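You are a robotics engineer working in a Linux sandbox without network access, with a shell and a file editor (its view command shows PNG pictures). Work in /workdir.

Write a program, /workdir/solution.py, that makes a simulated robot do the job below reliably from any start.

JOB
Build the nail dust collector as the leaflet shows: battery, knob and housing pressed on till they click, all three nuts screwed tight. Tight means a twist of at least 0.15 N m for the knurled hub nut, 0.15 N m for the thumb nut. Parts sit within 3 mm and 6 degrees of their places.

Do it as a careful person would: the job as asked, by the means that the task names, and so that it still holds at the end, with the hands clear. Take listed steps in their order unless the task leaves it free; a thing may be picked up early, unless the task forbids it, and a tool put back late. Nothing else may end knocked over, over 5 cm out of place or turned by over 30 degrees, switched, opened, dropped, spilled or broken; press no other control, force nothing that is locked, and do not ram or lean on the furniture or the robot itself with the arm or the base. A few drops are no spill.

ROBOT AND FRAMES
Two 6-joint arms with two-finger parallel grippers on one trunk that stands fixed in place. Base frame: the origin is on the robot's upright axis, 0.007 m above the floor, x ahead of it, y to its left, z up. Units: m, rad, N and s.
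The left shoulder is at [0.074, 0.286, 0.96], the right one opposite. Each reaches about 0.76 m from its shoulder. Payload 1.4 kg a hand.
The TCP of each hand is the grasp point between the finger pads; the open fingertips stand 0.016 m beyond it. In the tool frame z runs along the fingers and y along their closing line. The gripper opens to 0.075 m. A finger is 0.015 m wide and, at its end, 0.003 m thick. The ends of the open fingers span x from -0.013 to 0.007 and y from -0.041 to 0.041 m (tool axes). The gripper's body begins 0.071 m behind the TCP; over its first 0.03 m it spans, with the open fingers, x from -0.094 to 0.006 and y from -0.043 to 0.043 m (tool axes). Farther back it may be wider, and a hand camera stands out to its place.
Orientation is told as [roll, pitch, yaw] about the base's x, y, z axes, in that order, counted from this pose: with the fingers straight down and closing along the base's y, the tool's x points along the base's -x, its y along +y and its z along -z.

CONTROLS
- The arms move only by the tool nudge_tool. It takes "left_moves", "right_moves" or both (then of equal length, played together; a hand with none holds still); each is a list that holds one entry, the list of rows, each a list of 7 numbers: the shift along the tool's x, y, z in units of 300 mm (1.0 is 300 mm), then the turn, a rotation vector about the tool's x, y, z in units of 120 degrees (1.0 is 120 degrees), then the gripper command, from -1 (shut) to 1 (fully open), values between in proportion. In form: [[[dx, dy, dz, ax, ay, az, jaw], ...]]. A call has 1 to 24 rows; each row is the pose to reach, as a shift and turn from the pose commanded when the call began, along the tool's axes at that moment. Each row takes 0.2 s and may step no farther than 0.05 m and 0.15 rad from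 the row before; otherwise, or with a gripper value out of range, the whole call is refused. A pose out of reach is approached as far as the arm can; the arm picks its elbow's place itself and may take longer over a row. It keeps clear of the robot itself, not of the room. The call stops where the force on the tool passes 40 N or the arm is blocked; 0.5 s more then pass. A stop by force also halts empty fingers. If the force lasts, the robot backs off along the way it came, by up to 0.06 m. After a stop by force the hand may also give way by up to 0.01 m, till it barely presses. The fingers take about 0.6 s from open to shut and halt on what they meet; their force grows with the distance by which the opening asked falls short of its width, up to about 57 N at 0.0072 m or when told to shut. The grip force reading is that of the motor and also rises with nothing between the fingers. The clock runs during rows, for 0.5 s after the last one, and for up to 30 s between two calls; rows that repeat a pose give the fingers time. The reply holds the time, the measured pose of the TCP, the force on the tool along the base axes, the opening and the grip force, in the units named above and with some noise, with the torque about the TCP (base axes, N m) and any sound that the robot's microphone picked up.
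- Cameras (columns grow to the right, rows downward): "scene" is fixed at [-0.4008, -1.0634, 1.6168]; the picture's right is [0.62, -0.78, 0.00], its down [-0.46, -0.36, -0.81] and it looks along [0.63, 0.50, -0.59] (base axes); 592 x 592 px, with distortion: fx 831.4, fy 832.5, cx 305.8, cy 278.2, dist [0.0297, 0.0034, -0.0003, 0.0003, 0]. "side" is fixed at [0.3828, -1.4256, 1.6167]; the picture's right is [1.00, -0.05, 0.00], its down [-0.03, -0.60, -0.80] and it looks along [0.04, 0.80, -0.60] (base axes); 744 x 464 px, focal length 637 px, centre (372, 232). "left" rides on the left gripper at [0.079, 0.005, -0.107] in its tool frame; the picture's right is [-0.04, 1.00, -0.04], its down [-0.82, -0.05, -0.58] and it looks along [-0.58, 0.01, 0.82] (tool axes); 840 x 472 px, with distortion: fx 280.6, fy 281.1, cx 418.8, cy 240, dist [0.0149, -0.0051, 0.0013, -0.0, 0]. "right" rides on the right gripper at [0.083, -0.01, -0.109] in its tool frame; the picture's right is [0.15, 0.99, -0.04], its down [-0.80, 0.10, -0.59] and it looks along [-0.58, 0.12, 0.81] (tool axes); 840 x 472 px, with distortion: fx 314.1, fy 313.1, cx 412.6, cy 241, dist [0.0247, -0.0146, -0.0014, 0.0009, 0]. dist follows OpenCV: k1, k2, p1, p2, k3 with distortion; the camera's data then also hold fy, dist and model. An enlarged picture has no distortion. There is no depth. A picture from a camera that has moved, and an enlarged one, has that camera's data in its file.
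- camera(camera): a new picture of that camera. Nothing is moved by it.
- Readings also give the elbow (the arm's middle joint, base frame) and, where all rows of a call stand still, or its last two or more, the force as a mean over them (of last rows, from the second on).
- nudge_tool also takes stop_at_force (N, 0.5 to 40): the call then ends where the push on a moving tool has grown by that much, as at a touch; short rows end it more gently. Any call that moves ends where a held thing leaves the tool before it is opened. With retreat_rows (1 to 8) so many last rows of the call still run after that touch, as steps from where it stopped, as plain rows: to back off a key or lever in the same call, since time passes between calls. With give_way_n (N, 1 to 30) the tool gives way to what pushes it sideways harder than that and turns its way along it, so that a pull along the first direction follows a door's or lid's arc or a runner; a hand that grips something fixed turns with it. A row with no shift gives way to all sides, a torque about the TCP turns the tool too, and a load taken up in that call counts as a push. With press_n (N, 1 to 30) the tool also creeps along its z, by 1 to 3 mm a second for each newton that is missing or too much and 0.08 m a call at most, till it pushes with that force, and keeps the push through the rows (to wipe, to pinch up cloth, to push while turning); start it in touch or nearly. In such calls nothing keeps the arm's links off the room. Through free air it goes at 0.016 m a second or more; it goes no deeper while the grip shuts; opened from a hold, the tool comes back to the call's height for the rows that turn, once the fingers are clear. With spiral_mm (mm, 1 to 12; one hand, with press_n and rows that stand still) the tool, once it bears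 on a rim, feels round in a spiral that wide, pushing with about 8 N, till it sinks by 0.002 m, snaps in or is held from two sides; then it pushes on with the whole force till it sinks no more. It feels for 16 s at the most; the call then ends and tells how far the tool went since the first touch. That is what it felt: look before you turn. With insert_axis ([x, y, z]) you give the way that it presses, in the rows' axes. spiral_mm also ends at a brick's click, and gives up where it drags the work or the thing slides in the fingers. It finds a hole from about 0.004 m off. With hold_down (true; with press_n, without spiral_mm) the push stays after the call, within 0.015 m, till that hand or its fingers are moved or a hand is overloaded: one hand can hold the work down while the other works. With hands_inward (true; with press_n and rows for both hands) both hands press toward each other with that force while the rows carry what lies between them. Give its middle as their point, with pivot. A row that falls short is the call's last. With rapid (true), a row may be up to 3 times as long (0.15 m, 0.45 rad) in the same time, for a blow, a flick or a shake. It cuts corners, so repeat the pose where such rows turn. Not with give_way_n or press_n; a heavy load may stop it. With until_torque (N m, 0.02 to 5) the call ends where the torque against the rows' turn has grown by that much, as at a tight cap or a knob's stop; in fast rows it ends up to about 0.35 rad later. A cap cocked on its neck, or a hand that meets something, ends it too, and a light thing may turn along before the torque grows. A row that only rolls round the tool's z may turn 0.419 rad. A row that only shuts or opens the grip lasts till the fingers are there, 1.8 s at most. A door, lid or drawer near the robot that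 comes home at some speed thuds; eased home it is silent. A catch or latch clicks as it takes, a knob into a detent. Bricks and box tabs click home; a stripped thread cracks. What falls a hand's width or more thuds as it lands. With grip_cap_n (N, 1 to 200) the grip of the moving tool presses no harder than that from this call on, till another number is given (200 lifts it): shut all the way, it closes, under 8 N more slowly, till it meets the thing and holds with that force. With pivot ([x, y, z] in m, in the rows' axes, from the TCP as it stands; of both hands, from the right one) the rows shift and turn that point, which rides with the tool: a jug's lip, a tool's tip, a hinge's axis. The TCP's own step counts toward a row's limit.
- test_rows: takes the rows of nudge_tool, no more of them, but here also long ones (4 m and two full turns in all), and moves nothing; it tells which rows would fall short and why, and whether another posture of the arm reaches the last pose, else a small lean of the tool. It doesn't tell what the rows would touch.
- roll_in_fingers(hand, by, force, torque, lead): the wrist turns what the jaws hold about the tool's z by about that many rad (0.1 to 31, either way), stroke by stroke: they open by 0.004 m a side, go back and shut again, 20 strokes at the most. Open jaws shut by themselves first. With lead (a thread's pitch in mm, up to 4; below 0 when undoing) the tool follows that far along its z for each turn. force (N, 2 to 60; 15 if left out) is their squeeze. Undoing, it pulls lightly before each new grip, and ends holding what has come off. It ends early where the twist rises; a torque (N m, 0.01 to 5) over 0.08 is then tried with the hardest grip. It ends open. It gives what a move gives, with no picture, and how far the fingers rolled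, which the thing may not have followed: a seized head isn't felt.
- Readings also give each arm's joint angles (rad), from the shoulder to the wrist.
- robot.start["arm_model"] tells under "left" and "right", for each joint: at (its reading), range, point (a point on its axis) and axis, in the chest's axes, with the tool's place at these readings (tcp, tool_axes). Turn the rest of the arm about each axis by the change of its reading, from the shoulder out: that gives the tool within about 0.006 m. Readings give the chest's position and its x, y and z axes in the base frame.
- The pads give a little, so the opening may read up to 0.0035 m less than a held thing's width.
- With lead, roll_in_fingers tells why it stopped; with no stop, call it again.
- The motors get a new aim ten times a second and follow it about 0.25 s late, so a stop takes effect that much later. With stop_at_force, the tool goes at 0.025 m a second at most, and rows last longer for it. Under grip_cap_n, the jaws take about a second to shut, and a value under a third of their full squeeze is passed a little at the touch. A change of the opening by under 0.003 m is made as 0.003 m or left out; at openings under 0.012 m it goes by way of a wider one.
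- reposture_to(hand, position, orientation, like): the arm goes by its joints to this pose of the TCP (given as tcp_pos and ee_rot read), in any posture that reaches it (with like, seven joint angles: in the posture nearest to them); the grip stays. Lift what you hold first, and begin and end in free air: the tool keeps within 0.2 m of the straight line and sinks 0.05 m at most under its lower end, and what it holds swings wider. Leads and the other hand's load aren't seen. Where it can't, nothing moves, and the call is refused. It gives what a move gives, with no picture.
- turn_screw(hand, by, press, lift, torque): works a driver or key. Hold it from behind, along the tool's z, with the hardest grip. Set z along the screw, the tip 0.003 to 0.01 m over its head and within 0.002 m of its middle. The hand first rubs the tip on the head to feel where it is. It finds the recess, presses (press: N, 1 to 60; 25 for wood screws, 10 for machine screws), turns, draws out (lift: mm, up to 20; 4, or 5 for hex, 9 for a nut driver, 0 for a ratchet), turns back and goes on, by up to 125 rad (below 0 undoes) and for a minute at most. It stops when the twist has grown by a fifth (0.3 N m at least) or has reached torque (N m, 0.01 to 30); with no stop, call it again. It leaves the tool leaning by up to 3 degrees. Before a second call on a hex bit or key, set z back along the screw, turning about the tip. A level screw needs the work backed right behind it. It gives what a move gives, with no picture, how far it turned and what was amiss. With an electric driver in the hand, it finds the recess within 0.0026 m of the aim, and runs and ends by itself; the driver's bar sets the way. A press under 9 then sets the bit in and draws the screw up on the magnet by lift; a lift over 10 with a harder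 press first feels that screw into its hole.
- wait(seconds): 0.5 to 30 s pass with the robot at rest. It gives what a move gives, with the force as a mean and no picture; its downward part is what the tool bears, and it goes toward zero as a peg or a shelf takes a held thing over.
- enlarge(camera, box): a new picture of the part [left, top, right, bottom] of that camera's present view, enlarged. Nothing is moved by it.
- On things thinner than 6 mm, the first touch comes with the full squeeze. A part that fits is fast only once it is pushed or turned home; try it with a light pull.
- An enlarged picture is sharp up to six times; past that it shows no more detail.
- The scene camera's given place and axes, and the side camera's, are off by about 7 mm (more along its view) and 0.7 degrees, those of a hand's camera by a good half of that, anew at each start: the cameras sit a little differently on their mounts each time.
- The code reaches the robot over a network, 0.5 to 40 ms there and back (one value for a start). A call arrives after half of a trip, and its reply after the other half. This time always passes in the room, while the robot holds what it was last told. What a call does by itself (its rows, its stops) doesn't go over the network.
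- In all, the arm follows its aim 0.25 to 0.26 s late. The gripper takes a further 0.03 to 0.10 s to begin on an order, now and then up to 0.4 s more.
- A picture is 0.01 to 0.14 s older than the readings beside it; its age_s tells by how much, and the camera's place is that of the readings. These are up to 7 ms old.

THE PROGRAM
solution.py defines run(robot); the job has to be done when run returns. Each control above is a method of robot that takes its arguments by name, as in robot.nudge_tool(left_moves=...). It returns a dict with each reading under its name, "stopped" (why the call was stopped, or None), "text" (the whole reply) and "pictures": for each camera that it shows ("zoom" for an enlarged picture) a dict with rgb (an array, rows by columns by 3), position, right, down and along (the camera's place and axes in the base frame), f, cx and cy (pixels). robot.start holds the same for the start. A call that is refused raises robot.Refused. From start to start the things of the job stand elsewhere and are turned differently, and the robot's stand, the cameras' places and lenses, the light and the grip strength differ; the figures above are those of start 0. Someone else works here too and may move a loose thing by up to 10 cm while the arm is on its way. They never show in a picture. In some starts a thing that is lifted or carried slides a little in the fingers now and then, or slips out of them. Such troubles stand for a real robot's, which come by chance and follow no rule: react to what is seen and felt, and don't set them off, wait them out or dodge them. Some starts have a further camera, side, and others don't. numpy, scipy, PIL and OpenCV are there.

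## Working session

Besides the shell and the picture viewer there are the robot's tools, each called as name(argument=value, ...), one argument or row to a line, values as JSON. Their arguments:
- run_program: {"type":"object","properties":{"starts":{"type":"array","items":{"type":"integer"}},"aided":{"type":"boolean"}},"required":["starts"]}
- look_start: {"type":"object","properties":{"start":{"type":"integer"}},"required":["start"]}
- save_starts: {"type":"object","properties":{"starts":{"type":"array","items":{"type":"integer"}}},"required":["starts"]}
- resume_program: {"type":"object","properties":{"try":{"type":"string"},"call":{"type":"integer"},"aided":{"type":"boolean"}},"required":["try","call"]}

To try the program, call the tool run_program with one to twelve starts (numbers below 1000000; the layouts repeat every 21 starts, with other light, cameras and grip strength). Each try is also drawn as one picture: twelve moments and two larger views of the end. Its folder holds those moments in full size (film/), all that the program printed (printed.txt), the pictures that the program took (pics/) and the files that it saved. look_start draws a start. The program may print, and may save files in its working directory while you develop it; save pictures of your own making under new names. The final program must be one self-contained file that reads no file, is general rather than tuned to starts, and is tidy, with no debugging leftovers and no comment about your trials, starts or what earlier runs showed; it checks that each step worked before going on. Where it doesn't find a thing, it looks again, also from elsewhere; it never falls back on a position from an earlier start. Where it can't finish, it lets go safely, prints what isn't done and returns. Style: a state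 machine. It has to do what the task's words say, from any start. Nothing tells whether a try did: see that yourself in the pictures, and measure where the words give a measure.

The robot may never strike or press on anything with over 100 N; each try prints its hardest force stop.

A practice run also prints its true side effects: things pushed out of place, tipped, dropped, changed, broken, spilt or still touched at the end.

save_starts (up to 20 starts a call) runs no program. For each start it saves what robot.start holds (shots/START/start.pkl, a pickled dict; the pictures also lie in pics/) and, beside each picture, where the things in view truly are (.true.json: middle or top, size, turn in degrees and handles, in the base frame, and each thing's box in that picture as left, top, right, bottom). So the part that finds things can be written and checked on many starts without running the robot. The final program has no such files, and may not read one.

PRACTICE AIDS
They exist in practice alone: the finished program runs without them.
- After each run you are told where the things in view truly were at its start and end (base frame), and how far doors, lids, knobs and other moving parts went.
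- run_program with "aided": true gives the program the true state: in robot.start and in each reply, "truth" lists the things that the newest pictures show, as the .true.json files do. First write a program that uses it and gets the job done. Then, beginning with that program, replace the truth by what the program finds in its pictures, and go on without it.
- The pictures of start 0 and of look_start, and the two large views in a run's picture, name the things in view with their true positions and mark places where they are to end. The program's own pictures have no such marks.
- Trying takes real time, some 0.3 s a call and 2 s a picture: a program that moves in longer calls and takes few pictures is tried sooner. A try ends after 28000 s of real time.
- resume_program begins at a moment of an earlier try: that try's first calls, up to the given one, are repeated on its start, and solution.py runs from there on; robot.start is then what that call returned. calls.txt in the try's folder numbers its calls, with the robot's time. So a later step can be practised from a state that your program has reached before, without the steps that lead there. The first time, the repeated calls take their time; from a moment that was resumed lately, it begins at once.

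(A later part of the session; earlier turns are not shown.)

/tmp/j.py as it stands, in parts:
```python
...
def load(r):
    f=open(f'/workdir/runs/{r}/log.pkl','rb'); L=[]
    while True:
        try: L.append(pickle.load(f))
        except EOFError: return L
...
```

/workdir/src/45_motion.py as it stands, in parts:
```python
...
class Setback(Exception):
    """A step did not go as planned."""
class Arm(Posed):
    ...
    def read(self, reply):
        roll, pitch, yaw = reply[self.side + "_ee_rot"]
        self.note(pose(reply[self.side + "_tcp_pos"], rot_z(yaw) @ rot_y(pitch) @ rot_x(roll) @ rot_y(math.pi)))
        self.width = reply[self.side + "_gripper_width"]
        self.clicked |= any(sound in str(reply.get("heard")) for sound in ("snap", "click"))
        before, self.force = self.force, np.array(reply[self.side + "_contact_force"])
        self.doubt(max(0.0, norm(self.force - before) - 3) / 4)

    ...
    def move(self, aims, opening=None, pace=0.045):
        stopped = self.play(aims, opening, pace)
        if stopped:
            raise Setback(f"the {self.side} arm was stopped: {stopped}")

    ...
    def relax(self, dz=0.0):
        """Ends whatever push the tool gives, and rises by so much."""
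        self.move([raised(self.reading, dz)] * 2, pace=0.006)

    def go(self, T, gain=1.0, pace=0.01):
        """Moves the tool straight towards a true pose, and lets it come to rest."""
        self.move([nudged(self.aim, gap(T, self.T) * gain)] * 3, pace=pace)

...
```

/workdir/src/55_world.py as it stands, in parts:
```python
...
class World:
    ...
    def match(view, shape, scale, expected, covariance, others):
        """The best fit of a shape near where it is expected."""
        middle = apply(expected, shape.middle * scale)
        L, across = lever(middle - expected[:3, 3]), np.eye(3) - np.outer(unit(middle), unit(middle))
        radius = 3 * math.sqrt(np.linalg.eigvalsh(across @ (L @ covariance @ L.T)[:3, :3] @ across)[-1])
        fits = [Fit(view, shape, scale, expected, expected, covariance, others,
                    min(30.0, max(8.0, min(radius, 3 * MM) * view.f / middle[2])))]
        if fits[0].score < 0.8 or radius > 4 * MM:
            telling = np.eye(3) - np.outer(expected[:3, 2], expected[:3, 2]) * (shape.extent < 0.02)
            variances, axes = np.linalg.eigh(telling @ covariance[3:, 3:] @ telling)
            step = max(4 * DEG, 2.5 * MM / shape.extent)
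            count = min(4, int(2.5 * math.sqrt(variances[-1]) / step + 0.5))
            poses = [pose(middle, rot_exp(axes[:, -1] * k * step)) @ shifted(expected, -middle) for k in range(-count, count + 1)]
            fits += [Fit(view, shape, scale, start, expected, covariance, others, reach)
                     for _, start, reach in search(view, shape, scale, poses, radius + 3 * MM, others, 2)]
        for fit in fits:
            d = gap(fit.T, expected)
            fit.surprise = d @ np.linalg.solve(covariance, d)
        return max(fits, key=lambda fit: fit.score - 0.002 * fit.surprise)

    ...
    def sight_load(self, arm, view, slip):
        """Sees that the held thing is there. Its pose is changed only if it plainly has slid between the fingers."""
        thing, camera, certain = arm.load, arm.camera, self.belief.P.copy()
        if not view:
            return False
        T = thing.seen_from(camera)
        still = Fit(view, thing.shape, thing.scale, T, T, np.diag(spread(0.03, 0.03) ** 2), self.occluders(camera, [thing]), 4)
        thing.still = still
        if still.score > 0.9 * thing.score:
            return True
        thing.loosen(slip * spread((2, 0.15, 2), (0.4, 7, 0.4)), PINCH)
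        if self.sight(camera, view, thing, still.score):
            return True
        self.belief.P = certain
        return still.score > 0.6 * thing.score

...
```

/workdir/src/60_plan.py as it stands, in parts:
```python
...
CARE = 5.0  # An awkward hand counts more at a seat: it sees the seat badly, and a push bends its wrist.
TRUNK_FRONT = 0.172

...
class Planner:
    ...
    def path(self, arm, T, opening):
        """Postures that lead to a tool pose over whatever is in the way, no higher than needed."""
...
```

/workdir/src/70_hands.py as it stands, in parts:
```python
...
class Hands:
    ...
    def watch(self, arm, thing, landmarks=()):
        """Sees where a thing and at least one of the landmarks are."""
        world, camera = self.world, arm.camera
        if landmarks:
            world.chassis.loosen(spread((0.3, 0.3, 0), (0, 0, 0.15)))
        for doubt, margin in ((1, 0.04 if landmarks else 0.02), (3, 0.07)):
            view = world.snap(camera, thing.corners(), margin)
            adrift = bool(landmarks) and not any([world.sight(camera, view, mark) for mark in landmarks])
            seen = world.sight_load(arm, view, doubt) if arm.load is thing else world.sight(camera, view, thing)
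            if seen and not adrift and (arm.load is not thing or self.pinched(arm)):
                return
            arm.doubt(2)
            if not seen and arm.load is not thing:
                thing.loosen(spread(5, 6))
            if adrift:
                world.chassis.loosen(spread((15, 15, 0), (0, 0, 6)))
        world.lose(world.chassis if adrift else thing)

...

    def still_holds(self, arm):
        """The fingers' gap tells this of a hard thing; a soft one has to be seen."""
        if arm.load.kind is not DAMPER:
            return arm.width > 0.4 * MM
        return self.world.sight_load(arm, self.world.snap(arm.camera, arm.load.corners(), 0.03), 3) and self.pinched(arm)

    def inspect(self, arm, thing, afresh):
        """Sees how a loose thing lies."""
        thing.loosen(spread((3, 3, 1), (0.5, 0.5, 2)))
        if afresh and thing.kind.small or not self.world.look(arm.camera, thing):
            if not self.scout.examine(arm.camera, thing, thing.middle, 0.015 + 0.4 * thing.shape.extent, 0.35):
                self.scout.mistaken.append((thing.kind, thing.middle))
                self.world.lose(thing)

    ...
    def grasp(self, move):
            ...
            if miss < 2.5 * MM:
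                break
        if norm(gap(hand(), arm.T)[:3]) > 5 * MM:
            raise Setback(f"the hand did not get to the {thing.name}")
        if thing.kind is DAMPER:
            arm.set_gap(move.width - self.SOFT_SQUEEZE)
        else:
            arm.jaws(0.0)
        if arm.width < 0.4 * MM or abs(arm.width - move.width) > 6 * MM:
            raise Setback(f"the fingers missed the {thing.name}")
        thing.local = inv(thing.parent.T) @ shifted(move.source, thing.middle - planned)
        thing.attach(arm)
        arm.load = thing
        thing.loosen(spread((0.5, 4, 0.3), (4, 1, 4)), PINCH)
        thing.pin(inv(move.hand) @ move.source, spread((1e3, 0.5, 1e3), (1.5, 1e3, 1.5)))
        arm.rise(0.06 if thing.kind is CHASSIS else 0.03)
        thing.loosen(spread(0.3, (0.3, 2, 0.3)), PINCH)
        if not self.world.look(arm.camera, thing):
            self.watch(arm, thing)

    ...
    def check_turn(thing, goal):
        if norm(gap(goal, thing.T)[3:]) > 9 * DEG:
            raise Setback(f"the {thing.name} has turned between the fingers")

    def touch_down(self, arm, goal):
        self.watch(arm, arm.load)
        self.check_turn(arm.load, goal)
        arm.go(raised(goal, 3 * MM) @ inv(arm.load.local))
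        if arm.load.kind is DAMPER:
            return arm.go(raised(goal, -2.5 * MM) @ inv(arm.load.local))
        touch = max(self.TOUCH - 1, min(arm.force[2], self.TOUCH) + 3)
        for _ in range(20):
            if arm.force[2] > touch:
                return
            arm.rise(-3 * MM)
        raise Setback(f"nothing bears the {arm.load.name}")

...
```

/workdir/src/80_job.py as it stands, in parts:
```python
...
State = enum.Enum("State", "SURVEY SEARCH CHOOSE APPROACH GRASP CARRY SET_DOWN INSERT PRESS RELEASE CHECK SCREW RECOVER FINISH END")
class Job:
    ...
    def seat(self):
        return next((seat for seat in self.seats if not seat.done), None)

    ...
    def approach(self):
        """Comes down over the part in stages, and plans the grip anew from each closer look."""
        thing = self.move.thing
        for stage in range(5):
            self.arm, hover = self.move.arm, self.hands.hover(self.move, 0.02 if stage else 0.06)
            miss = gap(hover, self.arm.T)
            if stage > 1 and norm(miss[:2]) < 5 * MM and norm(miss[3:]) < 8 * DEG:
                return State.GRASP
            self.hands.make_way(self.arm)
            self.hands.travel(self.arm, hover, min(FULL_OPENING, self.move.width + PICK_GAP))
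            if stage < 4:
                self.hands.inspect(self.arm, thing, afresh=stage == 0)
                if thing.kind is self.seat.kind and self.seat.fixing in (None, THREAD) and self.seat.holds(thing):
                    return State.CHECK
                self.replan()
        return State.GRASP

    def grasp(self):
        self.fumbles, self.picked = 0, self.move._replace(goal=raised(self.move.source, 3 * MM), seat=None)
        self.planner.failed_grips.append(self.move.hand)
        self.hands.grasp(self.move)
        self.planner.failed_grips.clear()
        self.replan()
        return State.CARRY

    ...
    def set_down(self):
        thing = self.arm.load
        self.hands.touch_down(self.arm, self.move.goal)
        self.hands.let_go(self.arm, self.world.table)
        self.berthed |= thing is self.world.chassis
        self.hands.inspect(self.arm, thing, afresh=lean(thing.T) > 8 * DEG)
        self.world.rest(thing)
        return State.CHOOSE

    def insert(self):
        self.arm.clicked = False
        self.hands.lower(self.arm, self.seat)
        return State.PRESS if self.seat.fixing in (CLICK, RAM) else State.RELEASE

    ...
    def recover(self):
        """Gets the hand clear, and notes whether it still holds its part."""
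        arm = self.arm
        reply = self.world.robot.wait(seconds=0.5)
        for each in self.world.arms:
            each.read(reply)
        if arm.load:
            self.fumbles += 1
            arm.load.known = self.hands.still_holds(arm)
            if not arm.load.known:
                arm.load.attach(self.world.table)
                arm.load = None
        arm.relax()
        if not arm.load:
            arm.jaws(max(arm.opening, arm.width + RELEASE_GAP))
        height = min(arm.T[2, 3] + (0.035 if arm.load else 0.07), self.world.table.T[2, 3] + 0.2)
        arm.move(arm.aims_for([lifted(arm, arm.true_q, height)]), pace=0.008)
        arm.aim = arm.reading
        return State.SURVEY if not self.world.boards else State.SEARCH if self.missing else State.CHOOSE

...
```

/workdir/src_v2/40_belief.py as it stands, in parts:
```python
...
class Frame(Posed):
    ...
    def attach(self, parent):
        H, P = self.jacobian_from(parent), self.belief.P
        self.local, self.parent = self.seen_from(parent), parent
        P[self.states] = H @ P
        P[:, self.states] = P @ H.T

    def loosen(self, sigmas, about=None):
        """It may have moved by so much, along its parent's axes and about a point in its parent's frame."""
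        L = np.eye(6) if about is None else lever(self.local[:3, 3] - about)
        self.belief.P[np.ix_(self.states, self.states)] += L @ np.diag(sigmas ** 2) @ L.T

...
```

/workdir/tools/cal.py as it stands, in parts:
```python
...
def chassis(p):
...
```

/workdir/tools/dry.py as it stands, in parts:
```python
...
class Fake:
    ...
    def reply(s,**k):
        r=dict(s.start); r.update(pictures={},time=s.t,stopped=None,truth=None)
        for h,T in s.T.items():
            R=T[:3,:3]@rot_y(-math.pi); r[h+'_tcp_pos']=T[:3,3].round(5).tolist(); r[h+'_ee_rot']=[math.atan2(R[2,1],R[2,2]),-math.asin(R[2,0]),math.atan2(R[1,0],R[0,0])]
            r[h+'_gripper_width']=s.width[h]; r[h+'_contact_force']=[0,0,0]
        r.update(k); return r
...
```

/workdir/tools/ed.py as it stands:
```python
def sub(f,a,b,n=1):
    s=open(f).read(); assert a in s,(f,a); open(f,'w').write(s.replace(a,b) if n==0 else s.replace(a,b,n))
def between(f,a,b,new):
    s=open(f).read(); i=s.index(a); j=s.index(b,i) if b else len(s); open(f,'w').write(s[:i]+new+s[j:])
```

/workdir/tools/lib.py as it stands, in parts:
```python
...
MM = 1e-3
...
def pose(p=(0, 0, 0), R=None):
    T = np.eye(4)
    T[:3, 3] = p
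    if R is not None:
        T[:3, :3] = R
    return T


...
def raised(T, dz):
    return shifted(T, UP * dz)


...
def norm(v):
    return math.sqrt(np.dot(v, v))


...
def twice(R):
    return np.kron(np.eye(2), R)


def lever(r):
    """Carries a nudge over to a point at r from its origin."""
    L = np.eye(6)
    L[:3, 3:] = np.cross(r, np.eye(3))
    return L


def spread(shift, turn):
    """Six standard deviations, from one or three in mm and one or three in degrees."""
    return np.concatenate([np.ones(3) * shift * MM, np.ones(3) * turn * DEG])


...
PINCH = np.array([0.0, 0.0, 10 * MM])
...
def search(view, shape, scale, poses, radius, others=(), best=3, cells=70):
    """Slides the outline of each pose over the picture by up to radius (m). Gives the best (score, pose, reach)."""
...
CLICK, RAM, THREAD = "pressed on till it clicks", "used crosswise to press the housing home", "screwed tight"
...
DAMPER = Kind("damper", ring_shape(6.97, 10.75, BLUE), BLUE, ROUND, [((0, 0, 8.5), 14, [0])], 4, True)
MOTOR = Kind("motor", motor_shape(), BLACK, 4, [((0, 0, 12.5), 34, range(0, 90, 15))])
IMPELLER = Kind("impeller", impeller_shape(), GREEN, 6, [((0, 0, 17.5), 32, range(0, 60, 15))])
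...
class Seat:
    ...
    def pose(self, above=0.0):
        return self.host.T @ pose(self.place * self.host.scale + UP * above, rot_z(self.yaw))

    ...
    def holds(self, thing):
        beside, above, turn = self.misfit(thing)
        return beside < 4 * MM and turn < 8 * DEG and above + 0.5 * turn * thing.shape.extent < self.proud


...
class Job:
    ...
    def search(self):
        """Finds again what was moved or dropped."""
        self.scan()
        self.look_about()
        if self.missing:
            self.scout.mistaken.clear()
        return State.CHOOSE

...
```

View /tmp/m.png

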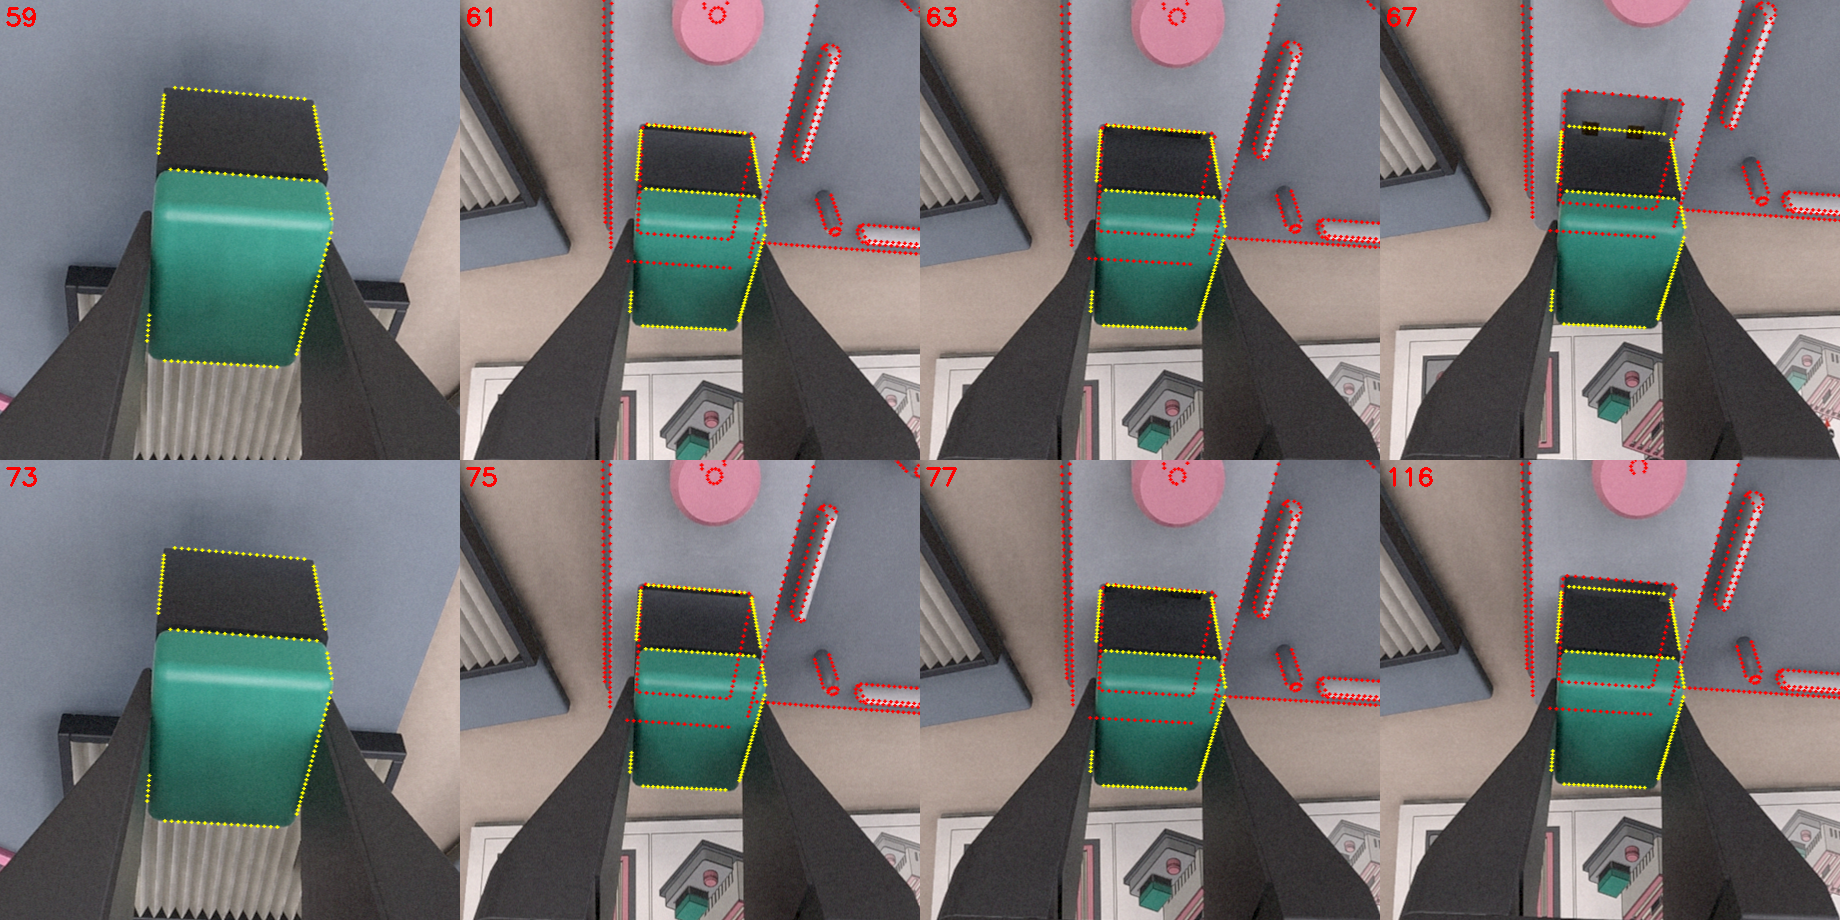

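```bash
cd /workdir && cat /tmp/sl.py | head -50; sed -n 118,180p src/30_vision.py
```

```text
import glob,re,collections,sys
import numpy as np
N=collections.Counter()
for f in sorted(glob.glob('/workdir/runs/0[12][0-9]_start*/my.txt')):
    if f<'/workdir/runs/019' : continue
    L=open(f).read().split('\n'); st=None; F=None; prev=None; ch=None; pe=None
    for i,l in enumerate(L):
        if 'STATE' in l: st=l.split('STATE ')[1].split()[0]
        if ' mv ' in l: F=l.split('F [')[1].split(']')[0].split(',')[2]
        if ']     held ' in l:
            name=l.split('held ')[1].split(' ok')[0].split(' NO')[0]; N[name]+=1
            p=L[i-1]
            if 'sight' in p and name in p and (' ok ' in p or ' NO ' in l) and name!='damper' and '165' not in f:
                q=re.sub(r'\s+',' ',p.split(name)[1]); print(f[14:26],p.split(']')[0][1:].rsplit(' ',1)[0],st,name,'F',F,l.split(name)[1].split('/')[0],'prev',prev,q.split(' err')[0],'tilt',q.split('tilt')[1])
            prev=l.split('/')[1].split()[0]
print(N)
        out = view.project(apply(T, self.points + across[keep] * 1e-4)) - self.uv
        normal = unit(along[:, ::-1] * (1, -1))
        self.normal = normal * np.sign(np.sum(normal * out, 1) + 1e-12)[:, None]


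def edge_candidates(view, outline, step, count, depth):
    """Along each point's normal, the four best edges: their distances in pixels and their responses."""
    n = outline.normal
    uv = outline.uv[:, None] + n[:, None] * (np.arange(-count - depth, count + depth + 1) * step)[None, :, None]
    sideways = (n[:, ::-1] * (1, -1))[:, None] * step * 1.7
    colours = sum(view.colours(uv + sideways * k, 0.8 * step) for k in (-1, 0, 1)) / 3
    slope = contrast(colours[:, :-2], colours[:, 2:])[:, depth - 2:depth + 2 * count + 1]
    before, here, after = slope[:, :-2], slope[:, 1:-1], slope[:, 2:]
    response = np.zeros_like(here)
    for material in np.unique(outline.material):
        rows = outline.material == material
        response[rows] = edge_response(colours[rows, :-2 * depth], colours[rows, 2 * depth:], material, 1.5 * here[rows])
    response *= (here >= before) & (here > after)
    place = np.arange(-count, count + 1) + np.clip((after - before) / (4 * here - 2 * (before + after) + 1e-6), -1, 1)
    best = np.argsort(-response, 1)[:, :4]
    return np.take_along_axis(place, best, 1) * step, np.take_along_axis(response, best, 1)


def edge_jacobian(view, outline, T):
    """How the points move along their normals as T is nudged."""
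    arm = outline.points @ T[:3, :3].T
    p = arm + T[:3, 3]
    n = outline.normal
    g = np.column_stack([n, -np.sum(n * p[:, :2], 1) / p[:, 2]]) * (view.f / p[:, 2:])
    return np.hstack([g, np.cross(arm, g)]), np.sum((view.project(p) - outline.uv) * n, 1)


class Fit:
    """A shape's pose in the camera's frame, drawn to the picture's edges from a start within reach pixels."""

    def __init__(self, view, shape, scale, start, expected, covariance, others=(), reach=12.0):
        self.T, self.score, self.share, self.count = start, 0.0, 0.0, 0
        firmness = np.linalg.inv(covariance)
        reaches = [reach / 2.5 ** k for k in range(4) if reach / 2.5 ** k > 5.5] + [5.0, 4.0]
        for reach in reaches:
            outline = Outline(view, shape, scale, self.T, others, 500 if reach < 4.5 else 250)
            if len(outline.uv) < 20:
                return
            step = max(1.0, round(reach / 10))
            depth = min(4, max(2, round(1.2 * MM * view.f / norm(self.T[:3, 3]) / step)))
            places, responses = edge_candidates(view, outline, step, int(reach / step) + 1, depth)
            for sigma in np.geomspace(reach / 2.5, reach / 5, 5):
                J, moved = edge_jacobian(view, outline, self.T)
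                misses = places - moved[:, None]
                odds = responses ** 2 * np.exp(-0.5 * (misses / sigma) ** 2)
                total = odds.sum(1)
                miss = np.sum(odds * misses, 1) / (total + 1e-9)
                weight = outline.weight * total / (total + 0.1) / sigma ** 2 * min(1.0, 80 / len(miss))
                self.information, pull = J.T @ (J * weight[:, None]), J.T @ (weight * miss)
                change = np.linalg.solve(self.information + firmness, pull + firmness @ gap(expected, self.T))
                self.T, self.pull = nudged(self.T, change), pull - self.information @ change
        slack = max(1.2, 0.25 * MM * view.f / norm(self.T[:3, 3]))
        self.matched = np.max(responses * np.exp(-0.5 * (misses / slack) ** 2), 1)
        self.score = float(np.average(self.matched, weights=outline.weight))
        self.outline, self.share, self.count = outline, outline.share, len(miss)


def search(view, shape, scale, poses, radius, others=(), best=3, cells=70):
```

```bash
cd /workdir && sed -i "s#runs/019#runs/022#" /tmp/sl.py && python /tmp/sl.py | cut -c1-190; sed -n 5,52p src/30_vision.py
```

```text
022_start172 145 p76 insert battery F  -0.2  ok 0.60 prev 0.67  ok 0.81 sh 0.74 su 5 [ 2.6 -0.3 -2.1 -4.6 37.4 -9.6] tilt  2/0
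022_start172 151 p79 insert battery F  -0.6  ok 0.56 prev 0.81  ok 0.74 sh 0.73 su 3 [ -2.4 0.4 1.3 -3.9 -43.1 1.5] tilt  3/3
022_start172 173 p88 insert battery F  -0.8  ok 0.63 prev 0.74  ok 0.82 sh 0.74 su 7 [ 3.2 -0.8 -2. 10.2 53.5 -5.3] tilt  3/0
022_start172 177 p90 insert battery F  -0.7  ok 0.56 prev 0.82  ok 0.75 sh 0.73 su 6 [ -3.1 0.7 1.7 -9.1 -53.3 5.7] tilt  3/3
022_start172 575 p230 insert housing F  6.9  ok 0.62 prev 0.80  ok 0.83 sh 0.62 su 1 [ 0.1 0.5 -1. -8.9 -0.4 -1.3] tilt  1/1
022_start172 613 p246 set_down grille F  0.8  ok 0.75 prev 0.85  ok 0.84 sh 0.64 su 0 [ 0. 0. -0.1 -0.8 7.7 0.6] tilt  1/1
022_start172 643 p256 insert filter F  0.2  ok 0.59 prev 0.84  ok 0.83 sh 0.54 su 2 [ 0.3 -0.3 -0.7 -7.5 10.6 0.1] tilt  1/0
022_start173 131 p77 insert battery F  -0.1  ok 0.79 prev 0.89  ok 0.88 sh 0.79 su 0 [ 0.6 -0.1 -0.2 2.8 12.8 1.7] tilt  1/0
022_start173 590 p232 press grille F  11.9  ok 0.74 prev 0.87  ok 0.85 sh 0.70 su 0 [ 0.1 -0. 0. 1. 10.7 -0.2] tilt  0/0
022_start174 663 p258 insert filter F  -1.3  ok 0.53 prev 0.77  ok 0.75 sh 0.47 su 3 [ 1.9 -0.2 -2.3 1.4 10.4 0.2] tilt  1/0
022_start177 124 p67 insert battery F  -0.9  ok 0.77 prev 0.89  ok 0.90 sh 0.75 su 1 [ 1. -0.1 -0.8 2.2 10.4 3.6] tilt  1/0
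022_start177 130 p70 insert battery F  1.1  ok 0.73 prev 0.90  ok 0.82 sh 0.84 su 0 [ -0.9 0.1 0.6 -2.3 -11.8 -1.9] tilt  0/0
022_start178 62 p46 set_down motor F  -0.2  ok 0.55 prev None  ok 0.85 sh 0.77 su 0 [ -0.2 0. -0.1 -0.9 -45.3 -0.9] tilt  3/3
022_start178 766 p286 insert housing F  2.8  ok 0.60 prev 0.76  ok 0.80 sh 0.65 su 1 [ 0.1 -0.4 -0.7 7.5 2.2 -1.7] tilt  0/1
022_start178 770 p288 insert housing F  6.7  ok 0.48 prev 0.80  ok 0.80 sh 0.65 su 2 [ 0.3 -0.6 -0.7 11. 6.1 -1.2] tilt  1/1
022_start178 844 p317 set_down grille F  0.4  ok 0.76 prev 0.86  ok 0.85 sh 0.71 su 0 [ 0.1 -0. -0.2 0.6 10.2 -0.4] tilt  1/1
022_start178 1140 p395 insert thumb nut F  0.9  ok 0.62 prev 0.83  ok 0.75 sh 0.67 su 0 [-0.3 0. 0.1 -5. 22.5 0.9] tilt  2/0
022_start181 111 p61 insert battery F  0.7  ok 0.61 prev 0.87  ok 0.84 sh 0.92 su 5 [ 2.9 -0.7 -1.9 7.8 37.8 -3.2] tilt  2/0
022_start181 115 p63 insert battery F  -0.3  ok 0.64 prev 0.84  ok 0.85 sh 0.92 su 3 [ 1.5 -0.6 -1.3 6.1 15.1 -3.1] tilt  1/2
022_start181 119 p65 insert battery F  0.6  ok 0.69 prev 0.85  ok 0.82 sh 0.92 su 3 [ 0.8 -0.4 -0.7 4.6 8.8 7. ] tilt  1/3
022_start181 151 p75 insert battery F  -0.7  ok 0.64 prev 0.87  ok 0.84 sh 0.92 su 7 [ 3.1 -0.9 -2.3 9.9 39.4 -4.3] tilt  2/0
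022_start181 155 p77 insert battery F  -1.3  ok 0.63 prev 0.84  ok 0.79 sh 0.92 su 3 [ 2. -0.5 -1.6 3.1 23.1 -0.3] tilt  1/2
022_start181 242 p117 set_down battery F  0.5  ok 0.51 prev 0.79  ok 0.80 sh 0.92 su 10 [ -4.7 0.9 3.2 -11.9 -62.2 8.4] tilt  4/4
022_start181 531 p240 insert impeller F  0.5  ok 0.57 prev 0.64  ok 0.71 sh 0.62 su 1 [-0.1 -0.1 0.2 6.1 8.1 -6.6] tilt  0/1
022_start181 717 p283 insert housing F  -1.2  ok 0.21 prev 0.72  ok 0.76 sh 0.71 su 1 [ 4. 0.1 2.7 -1.4 62.3 0.1] tilt  3/3
022_start181 729 p289 insert housing F  7.4  ok 0.43 prev 0.76  ok 0.76 sh 0.68 su 3 [ 0.6 0.8 -1.2 -13.2 6.6 -1.1] tilt  1/1
022_start181 733 p291 insert housing F  -1.6  ok 0.64 prev 0.76  ok 0.76 sh 0.68 su 0 [-0.1 -0.1 0.8 1.4 1. -1.1] tilt  0/0
022_start181 828 p330 insert filter F  3.7  ok 0.70 prev 0.85  ok 0.80 sh 0.61 su 0 [ 0.3 -0.1 -0.5 -3.4 8.2 -0.8] tilt  1/1
022_start181 830 p331 insert filter F  6.4  ok 0.46 prev 0.80  ok 0.78 sh 0.62 su 7 [ 0.4 -0.6 -1.5 -3.6 9.1 -2.4] tilt  2/2
022_start181 832 p332 insert filter F  0.9  ok 0.50 prev 0.78  ok 0.75 sh 0.61 su 3 [-0.2 -0.5 0.8 4. -1.3 0.5] tilt  2/1
022_start181 834 p333 insert filter F  -0.8  ok 0.56 prev 0.75  ok 0.79 sh 0.61 su 3 [ 0.3 0.4 0.1 -1.1 -8.2 0.5] tilt  0/1
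022_start181 836 p334 insert filter F  -1.0  ok 0.65 prev 0.79  ok 0.79 sh 0.61 su 1 [-0.3 0.2 0.4 0.2 0.7 -0.6] tilt  0/1
022_start181 848 p340 insert filter F  3.6  ok 0.52 prev 0.79  ok 0.75 sh 0.54 su 4 [-0.1 -0.4 -0.9 0.5 -1.8 0.4] tilt  1/0
022_start183 57 p43 insert knob F  0.0  ok 0.62 prev None  ok 0.89 sh 0.63 su 0 [ 0.7 -0. 0.1 1.9 50.1 -1.2] tilt  4/3
022_start183 104 p63 set_down battery F  -0.1  ok 0.42 prev 0.89  ok 0.55 sh 0.95 su 1 [ 0.7 -0.2 0.6 -1.2 -84.9 -3.8] tilt  84/85
022_start183 350 p159 insert impeller F  -0.1  ok 0.60 prev 0.67  ok 0.77 sh 0.61 su 2 [ 0.2 0. -0.3 1. -4.8 -10.9] tilt  0/0
022_start183 518 p196 insert housing F  4.6  ok 0.57 prev 0.80  ok 0.81 sh 0.68 su 1 [-0. -0.5 -0.9 8.4 -0.5 -1.2] tilt  1/1
022_start183 520 p197 insert housing F  6.3  ok 0.37 prev 0.81  ok 0.80 sh 0.68 su 4 [ 0.6 -0.9 -1.1 15.6 7.9 -0.2] tilt  2/2
022_start183 532 p203 insert housing F  10.1  ok 0.54 prev 0.80  ok 0.80 sh 0.69 su 1 [ 0.5 -0.5 -0.4 9.3 9.9 0.2] tilt  1/1
022_start183 534 p204 insert housing F  -0.9  ok 0.55 prev 0.80  ok 0.80 sh 0.69 su 1 [-0.2 0.3 1.1 -6.4 0.7 -0.5] tilt  1/1
022_start183 594 p231 press grille F  11.0  ok 0.73 prev 0.88  ok 0.89 sh 0.64 su 0 [ 0.2 -0. -0.4 1.1 14. 0.5] tilt  0/0
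022_start183 635 p245 insert filter F  1.7  ok 0.62 prev 0.87  ok 0.79 sh 0.54 su 1 [ 0. 0.1 -0.7 -5.9 -5.4 0.3] tilt  1/0
022_start184 106 p66 set_down battery F  -0.9  ok 0.59 prev 0.70  ok 0.75 sh 0.98 su 1 [ -2. -0.1 1.6 0.1 -88.9 -3.8] tilt  6/10
022_start184 570 p219 insert housing F  3.8  ok 0.71 prev 0.79  ok 0.83 sh 0.64 su 0 [-0.1 0.2 -0.6 -3.2 -1.5 1.1] tilt  0/0
022_start184 572 p220 insert housing F  8.4  ok 0.60 prev 0.83  ok 0.83 sh 0.64 su 2 [ 0.2 0.6 -0.8 -10.1 -0.2 -0.5] tilt  1/1
022_start184 651 p251 insert filter F  0.4  ok 0.63 prev 0.86  ok 0.79 sh 0.54 su 2 [ 0.4 -0.2 -0.8 -7.3 10.2 -0.9] tilt  1/0
022_start186 666 p248 press grille F  10.8  ok 0.60 prev 0.76  ok 0.77 sh 0.52 su 0 [ 0.3 0. -0.3 -1.5 13.5 -0.2] tilt  0/0
022_start186 668 p249 press grille F  12.4  ok 0.59 prev 0.77  ok 0.73 sh 0.49 su 0 [ 0.2 -0. -0.2 -0.4 13.3 0. ] tilt  0/0
022_start186 676 p251 insert grille F  0.0  ok 0.51 prev 0.73  ok 0.76 sh 0.50 su 0 [ 0.1 0. -0.2 -1. 15.7 -0.6] tilt  1/1
022_start186 692 p259 press grille F  8.3  ok 0.62 prev 0.76  ok 0.73 sh 0.50 su 0 [ 0.2 -0. -0.1 0.2 11.4 0.3] tilt  0/0
022_start186 696 p261 press grille F  11.3  ok 0.47 prev 0.73  ok 0.78 sh 0.46 su 0 [ 0.4 0. -0.4 -0.2 25.7 -0.3] tilt  0/0
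022_start186 700 p263 press grille F  18.5  ok 0.70 prev 0.78  ok 0.78 sh 0.46 su 0 [ 0.1 0. -0.1 -0.3 9.4 -0. ] tilt  0/0
022_start186 710 p268 press grille F  31.0  ok 0.68 prev 0.78  ok 0.77 sh 0.42 su 0 [ 0.3 0. -0.5 -1.5 9.9 0.1] tilt  0/0
022_start186 757 p285 press grille F  13.4  ok 0.70 prev 0.87  ok 0.84 sh 0.71 su 0 [ 0.2 -0. -0.2 0.1 15.4 -0.8] tilt  0/0
022_start186 773 p293 press grille F  31.0  ok 0.73 prev 0.84  ok 0.82 sh 0.68 su 0 [ 0.2 -0. -0.1 0.2 12.9 -0.6] tilt  0/0
022_start186 809 p309 press grille F  25.9  ok 0.73 prev 0.82  ok 0.82 sh 0.71 su 0 [ 0.1 -0. -0.1 -0. 12.8 -0.4] tilt  0/0
022_start186 870 p333 press grille F  24.1  ok 0.74 prev 0.87  ok 0.83 sh 0.71 su 0 [ 0.1 -0. -0.2 -0.1 12.2 -0.7] tilt  0/0
022_start187 353 p161 grasp impeller F  0.1  NO 0.04 prev 0.89  NO 0.13 sh 0.64 su 1 [0. 0. 0. 0. 0. 0.] tilt  0/0
022_start187 354 p162 grasp impeller F  0.1  NO 0.06 prev 0.67  NO 0.14 sh 0.69 su 3 [0. 0. 0. 0. 0. 0.] tilt  0/0
022_start187 359 p163 insert impeller F  0.8  NO 0.06 prev 0.67  NO 0.14 sh 0.64 su 0 [0. 0. 0. 0. 0. 0.] tilt  1/1
022_start187 360 p164 insert impeller F  0.8  NO 0.07 prev 0.67  NO 0.15 sh 0.64 su 1 [0. 0. 0. 0. 0. 0.] tilt  1/1
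022_start187 365 p165 set_down impeller F  -1.1  NO 0.04 prev 0.67  NO 0.11 sh 0.64 su 1 [0. 0. 0. 0. 0. 0.] tilt  0/1
022_start187 366 p166 set_down impeller F  -1.1  NO 0.05 prev 0.67  NO 0.14 sh 0.64 su 0 [0. 0. 0. 0. 0. 0.] tilt  0/1
022_start187 371 p167 set_down impeller F  -0.6  NO 0.04 prev 0.67  NO 0.12 sh 0.64 su 1 [0. 0. 0. 0. 0. 0.] tilt  0/1
022_start187 372 p168 set_down impeller F  -0.6  NO 0.05 prev 0.67  NO 0.13 sh 0.64 su 0 [0. 0. 0. 0. 0. 0.] tilt  0/1
022_start187 377 p169 set_down impeller F  0.2  NO 0.04 prev 0.67  NO 0.12 sh 0.64 su 0 [0. 0. 0. 0. 0. 0.] tilt  0/1
022_start187 378 p170 set_down impeller F  0.2  NO 0.05 prev 0.67  NO 0.14 sh 0.65 su 0 [0. 0. 0. 0. 0. 0.] tilt  0/1
022_start187 382 p171 carry impeller F  -0.4  NO 0.04 prev 0.67  NO 0.13 sh 0.64 su 0 [0. 0. 0. 0. 0. 0.] tilt  1/1
022_start187 383 p172 carry impeller F  -0.4  NO 0.05 prev 0.67  NO 0.14 sh 0.64 su 1 [0. 0. 0. 0. 0. 0.] tilt  1/1
Counter({'damper': 357, 'grille': 247, 'battery': 239, 'knob': 144, 'thumb nut': 142, 'impeller': 116, 'housing': 104, 'filter': 73, 'hub nut': 70, 'motor': 67, 'chassis': 2})
def ramp(x, low, high):
    return np.clip((x - low) / (high - low), 0, 1)


def likeness(rgb, material):
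    """How well colours suit a material (0 to 1), and a value that falls where the material ends."""
    r, g, b = np.moveaxis(np.log(rgb + 12), -1, 0)
    light = (r + g + b) / 3
    tint = np.maximum(np.abs(r - g), np.abs(b - g) * 0.8)
    if material == BLUE:
        value = b - (r + g) / 2
        return ramp(value, 0.3, 0.55) * ramp(b - g, 0.15, 0.3), value
    if material == PINK:
        return ramp(r - g, 0.1, 0.22) * ramp(b - g + 0.25 * (r - g), -0.05, 0.05), r - g + 0.5 * (b - g)
    if material == GREEN:
        return ramp(g - r, 0.14, 0.3) * ramp(g - b, -0.14, -0.03), g - r + 0.3 * (g - b)
    if material == BRASS:
        return ramp(r - b, 0.3, 0.6), r - b
    if material == BLACK:
        return ramp(-light, -4.75, -4.25) * ramp(-tint, -0.4, -0.25), -light
    if material == SLATE:
        return ramp(-tint, -0.35, -0.2) * ramp(b - r, -0.35, -0.15), b - r - light
    if material == GREY:
        return ramp(-tint, -0.3, -0.17) * ramp(light, 3.9, 4.4) * ramp(b - r, -0.35, -0.2), None
    if material == WHITE:
        return ramp(-tint, -0.3, -0.17) * ramp(light, 4.0, 4.6), light
    if material == PAPER:
        return ramp(-tint, -0.22, -0.12) * ramp(light, 4.5, 4.9), None
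    return np.ones_like(light), (-light if material == HOLE else None)


def contrast(inside, outside):
    step = inside - outside
    grey = step.mean(-1, keepdims=True)
    return np.sqrt(grey[..., 0] ** 2 + np.sum((step - grey) ** 2, -1))


def edge_response(inside, outside, material, step):
    """How much two colours look like the inside and the outside of an edge of that material (0 to 1)."""
    strength = (step / (3.0 + 0.02 * (inside + outside).mean(-1))) ** 2
    suits, value = likeness(inside, material)
    response = strength / (strength + 2) * (0.25 + 0.75 * suits)
    if value is not None:
        response *= 0.15 + 0.85 * ramp(value - likeness(outside, material)[1], -0.02, 0.04)
    return response


class View:
```

```bash
cd /workdir && sed "s#if f<'/workdir/runs/022'#if f<'/workdir/runs/017' or f>'/workdir/runs/022'#" /tmp/sl.py > /tmp/sl2.py && python /tmp/sl2.py | grep -v " NO " | python -c "
import sys,re,numpy as np
for l in sys.stdin:
    m=re.search(r'\[(.*)\]',l)
    if not m: continue
    v=np.array(m[1].split(),float)
    if np.linalg.norm(v[:3])>1.8 or abs(v[4])>30: print(re.sub(r'\s+',' ',l)[:150])
"
```

```text
018_start128 112 p63 insert battery F -0.7 ok 0.41 prev 0.63 ok 0.80 sh 0.62 su 1 [ -0.1 -0. 2. 1.2 -19.5 1.5] tilt 1/0 
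018_start132 96 p59 set_down battery F 0.3 ok 0.48 prev 0.54 ok 0.67 sh 0.65 su 1 [-0.8 -0.1 -0.1 17.1 38.8 14.3] tilt 13/8 
019_start101 135 p72 insert filter F -0.4 ok 0.64 prev 0.84 ok 0.81 sh 0.44 su 1 [ 1.2 -0.1 -1.6 -2.1 9.2 -0.9] tilt 1/0 
020_start140 166 p81 insert battery F -0.6 ok 0.33 prev 0.86 ok 0.78 sh 0.56 su 4 [ -0.5 -0.1 4.1 4.2 -44.4 -1.5] tilt 3/2 
020_start144 208 p64 set_down battery F 0.6 ok 0.49 prev 0.65 ok 0.66 sh 0.59 su 2 [ -1.4 -0.5 0.9 2.5 -54.7 -1.7] tilt 7/7 
020_start144 235 p65 set_down battery F 0.0 ok 0.50 prev 0.66 ok 0.61 sh 0.60 su 2 [ 1.4 0.4 -1.3 2.8 42. 7.2] tilt 90/86 
021_start154 751 p284 insert filter F 1.3 ok 0.61 prev 0.85 ok 0.75 sh 0.57 su 2 [ 0.9 0. -2.3 -8.8 5.3 0.1] tilt 1/0 
021_start161 964 p365 insert filter F 1.2 ok 0.49 prev 0.76 ok 0.73 sh 0.54 su 5 [ 0.7 -0.6 -1.9 1.9 7.6 -1.9] tilt 1/0 
021_start164 91 p56 set_down battery F 0.1 ok 0.64 prev 0.89 ok 0.75 sh 0.95 su 22 [ 5.3 0.2 -3.4 28.1 146.9 44.7] tilt 9/2 
021_start164 97 p57 set_down battery F -0.7 ok 0.22 prev 0.75 ok 0.78 sh 0.92 su 11 [ -5. -0.4 3.1 -4.5 -139.3 -23.6] tilt 80/82 
```

```bash
cd /workdir && export OMP_NUM_THREADS=1 && cat > /tmp/e.py <<'E'
import sys; sys.path.insert(0,'tools')
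from ed import *
sub('src/60_plan.py','TRUNK_FRONT = 0.172','TRUNK_FRONT = 0.161')
sub('src/40_belief.py','''    def loosen(self, sigmas, about=None):
        """It may have moved by so much, along its parent's axes and about a point in its parent's frame."""
        L = np.eye(6) if about is None else lever(self.local[:3, 3] - about)
''','''    def loosen(self, sigmas, pivot=None):
        """It may have moved by so much: along its parent's axes, or along and about those of a pose on its parent."""
        L = np.eye(6) if pivot is None else lever(self.local[:3, 3] - pivot[:3, 3]) @ twice(pivot[:3, :3])
''')
f='src/70_hands.py'
sub(f,'''        thing.loosen(spread((0.5, 4, 0.3), (4, 1, 4)), PINCH)
''','''        thing.loosen(spread((0.5, 4, 0.3), (4, 1, 4)), pose(PINCH))
''')
sub(f,'''        thing.loosen(spread(0.3, (0.3, 2, 0.3)), PINCH)
''','''        thing.loosen(spread(0.3, (0.3, 2, 0.3)), pose(PINCH))
        if thing.kind in (MOTOR, IMPELLER):
            thing.loosen(spread(0, (0, 0, 12)), thing.local)
''')
sub('src/55_world.py','''        thing.loosen(slip * spread((2, 0.15, 2), (0.4, 7, 0.4)), PINCH)
''','''        slide = 2.0 if thing.kind is DAMPER else 0.6
        thing.loosen(slip * spread((slide, 0.15, slide), (0.4, 7, 0.4)), pose(PINCH))
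''')
sub('src/55_world.py','count = min(4, int(2.5','count = min(8, int(2.5')
sub('src/45_motion.py','''        self.width = reply[self.side + "_gripper_width"]
''','''        self.width = reply[self.side + "_gripper_width"]
        self.grips = self.width > 0.4 * MM and reply[self.side + "_grip_force"] > 0.6
''')
sub(f,'''        if landmarks:
            world.chassis.loosen(spread((0.3, 0.3, 0), (0, 0, 0.15)))
''','''        if arm.load and not arm.grips:
            raise Setback(f"the {thing.name} has slipped out of the fingers")
        if landmarks:
            world.chassis.loosen(spread((0.3, 0.3, 0), (0, 0, 0.15)))
''')
between(f,'    def still_holds(self, arm):','    def inspect(self','')
sub(f,'if arm.width < 0.4 * MM or abs(arm.width - move.width) > 6 * MM:','if not arm.grips or abs(arm.width - move.width) > 6 * MM:')
sub(f,'''        self.watch(arm, arm.load)
        self.check_turn(arm.load, goal)
        arm.go(raised(goal, 3 * MM)''','''        arm.go(raised(goal, 3 * MM)''')
f='src/80_job.py'
sub(f,'''        thing = self.arm.load
        self.hands.touch_down(self.arm, self.move.goal)
''','''        thing = self.arm.load
        self.hands.watch(self.arm, thing)
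        self.hands.check_turn(thing, self.move.goal)
        self.hands.touch_down(self.arm, self.move.goal)
''')
sub(f,'''        self.arm.clicked = False
        self.hands.lower''','''        self.hands.lower''')
sub(f,'''        self.planner.failed_grips.append(self.move.hand)
''','''        self.arm.clicked = False
        self.planner.failed_grips.append(self.move.hand)
''')
sub(f,'''        if arm.load:
            self.fumbles += 1
            arm.load.known = self.hands.still_holds(arm)
            if not arm.load.known:
                arm.load.attach(self.world.table)
                arm.load = None
        arm.relax()
''','''        if arm.load:
            self.fumbles += 1
            arm.load.known = arm.grips
            if not arm.grips:
                arm.load.attach(self.world.table)
                arm.load = None
            elif arm.clicked and self.move.seat is self.seat:
                return State.PRESS
        arm.relax()
''')
sub(f,'''                if thing.kind is self.seat.kind and self.seat.fixing in (None, THREAD) and self.seat.holds(thing):
''','''                unpressed = seat.fixing == RAM or seat.fixing == CLICK and not self.arm.clicked
                if thing.kind is seat.kind and seat.holds(thing) and not unpressed:
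''')
sub(f,'''        thing = self.move.thing
        for stage in range(5):''','''        thing, seat = self.move.thing, self.seat
        for stage in range(5):''')
E
python /tmp/e.py; cat tools/ed.py; grep -n "pinched\|PINCH)" src/*.py | cut -c1-170; ./lg 022_178 1140 1222 'STATE|SETB|sight . thumb|CALL' | head -60
```

```text
def sub(f,a,b,n=1):
    s=open(f).read(); assert a in s,(f,a); open(f,'w').write(s.replace(a,b) if n==0 else s.replace(a,b,n))
def between(f,a,b,new):
    s=open(f).read(); i=s.index(a); j=s.index(b,i) if b else len(s); open(f,'w').write(s[:i]+new+s[j:])
src/55_world.py:159:        thing.loosen(slip * spread((slide, 0.15, slide), (0.4, 7, 0.4)), pose(PINCH))
src/70_hands.py:63:            if seen and not adrift and (arm.load is not thing or self.pinched(arm)):
src/70_hands.py:73:    def pinched(arm):
src/70_hands.py:75:        return thing.shape.distance(apply(inv(thing.local), [PINCH, *(TIPS + PINCH)]) / thing.scale).min() < 1 * MM
src/70_hands.py:88:        return max(0.0, thing.corners()[:, 2].max() - apply(hand, TIPS + PINCH)[:, 2].min())
src/70_hands.py:118:        thing.loosen(spread((0.5, 4, 0.3), (4, 1, 4)), pose(PINCH))
src/70_hands.py:121:        thing.loosen(spread(0.3, (0.3, 2, 0.3)), pose(PINCH))
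1140 p395  sight r thumb nut ok 0.75 sh 0.67 su 0 [-0.3 0. 0.1 -5. 22.5 0.9] err [3.3 5. -4.6] tilt 2/0 
1142 p396  STATE release thumb nut 
1147 p397  sight r thumb nut ok 0.81 sh 1.00 su 0 [0.4 0.8 -0.5 1.8 17.9 -1.3] err [3. 4.9 -4.3] tilt 2/0 
1147 p397  STATE check thumb nut 
1147 p397  STATE choose thumb nut scale 0.949 cpu 127 real 2679 
1147 p397  STATE screw thumb nut 
1150 p398  sight r thumb nut ok 0.56 sh 1.00 su 3 [0.2 -0.3 0.5 3.5 4.5 0.4] err [2.6 4.7 -4.] tilt 1/0 
1158 p399  sight r thumb nut NO 0.45 sh 1.00 su 1 [0. 0. 0. 0. 0. 0.] err [2.7 4.3 -3.9] tilt 1/0 
1159 p400  sight r thumb nut NO 0.50 sh 1.00 su 0 [0. 0. 0. 0. 0. 0.] err [2.6 4.3 -3.9] tilt 1/0 
1159 p400  SETBACK screw the thumb nut is not where it was expected 
1159 p400  STATE recover thumb nut 
1163 p400  STATE choose thumb nut scale 0.949 cpu 129 real 2726 
1163 p400  STATE screw thumb nut 
1165 p401  sight r thumb nut ok 0.53 sh 1.00 su 1 [0.6 -0.2 0.5 5.4 42. 136.9] err [3.1 4. -4.3] tilt 2/0 
1167 p402  sight r thumb nut NO 0.49 sh 1.00 su 0 [0. 0. 0. 0. 0. 0.] err [3.1 3.9 -4.4] tilt 2/0 
1168 p403  sight r thumb nut ok 0.51 sh 1.00 su 2 [2.5 -1. -4. 45. -25.3 236.6] err [5.6 3.1 -0.4] tilt 2/0 
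1176 p404  sight r thumb nut ok 0.55 sh 1.00 su 3 [-2. 0.7 3.3 -10.7 18.3 -100.2] err [3.3 3.4 -2.7] tilt 2/0 
1184 p405  sight r thumb nut ok 0.53 sh 1.00 su 2 [0. 0.2 0.6 -8.2 0.4 -6.6] err [3.8 3.3 -3.2] tilt 2/0 
1192 p406  sight r thumb nut NO 0.49 sh 1.00 su 2 [0. 0. 0. 0. 0. 0.] err [3.8 4. -2.1] tilt 2/0 
1193 p407  sight r thumb nut NO 0.49 sh 1.00 su 1 [0. 0. 0. 0. 0. 0.] err [3.8 4.1 -2.1] tilt 2/0 
1193 p407  SETBACK screw the thumb nut is not where it was expected 
1193 p407  STATE recover thumb nut 
1197 p407  STATE choose thumb nut scale 0.949 cpu 132 real 2856 
1197 p407  STATE screw thumb nut 
1199 p408  sight r thumb nut ok 0.54 sh 1.00 su 1 [0.1 0.2 0.7 -21.3 2.4 129.9] err [3.8 4. -2.8] tilt 1/0 
1207 p409  sight r thumb nut NO 0.50 sh 1.00 su 1 [0. 0. 0. 0. 0. 0.] err [3.4 3.7 -2.7] tilt 1/0 
1208 p410  sight r thumb nut ok 0.53 sh 1.00 su 0 [0.1 -0.1 1.1 11.4 5.8 4.6] err [3.4 3.7 -3.8] tilt 2/0 
1216 p411  sight r thumb nut NO 0.45 sh 1.00 su 1 [0. 0. 0. 0. 0. 0.] err [3.5 3.7 -2.8] tilt 2/0 
1217 p412  sight r thumb nut NO 0.50 sh 1.00 su 2 [0. 0. 0. 0. 0. 0.] err [3.8 3.4 -2.7] tilt 2/0 
1217 p412  SETBACK screw the thumb nut is not where it was expected 
1217 p412  STATE recover thumb nut 
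1221 p412  STATE choose thumb nut scale 0.949 cpu 135 real 2940 
1221 p412  STATE screw thumb nut 
```

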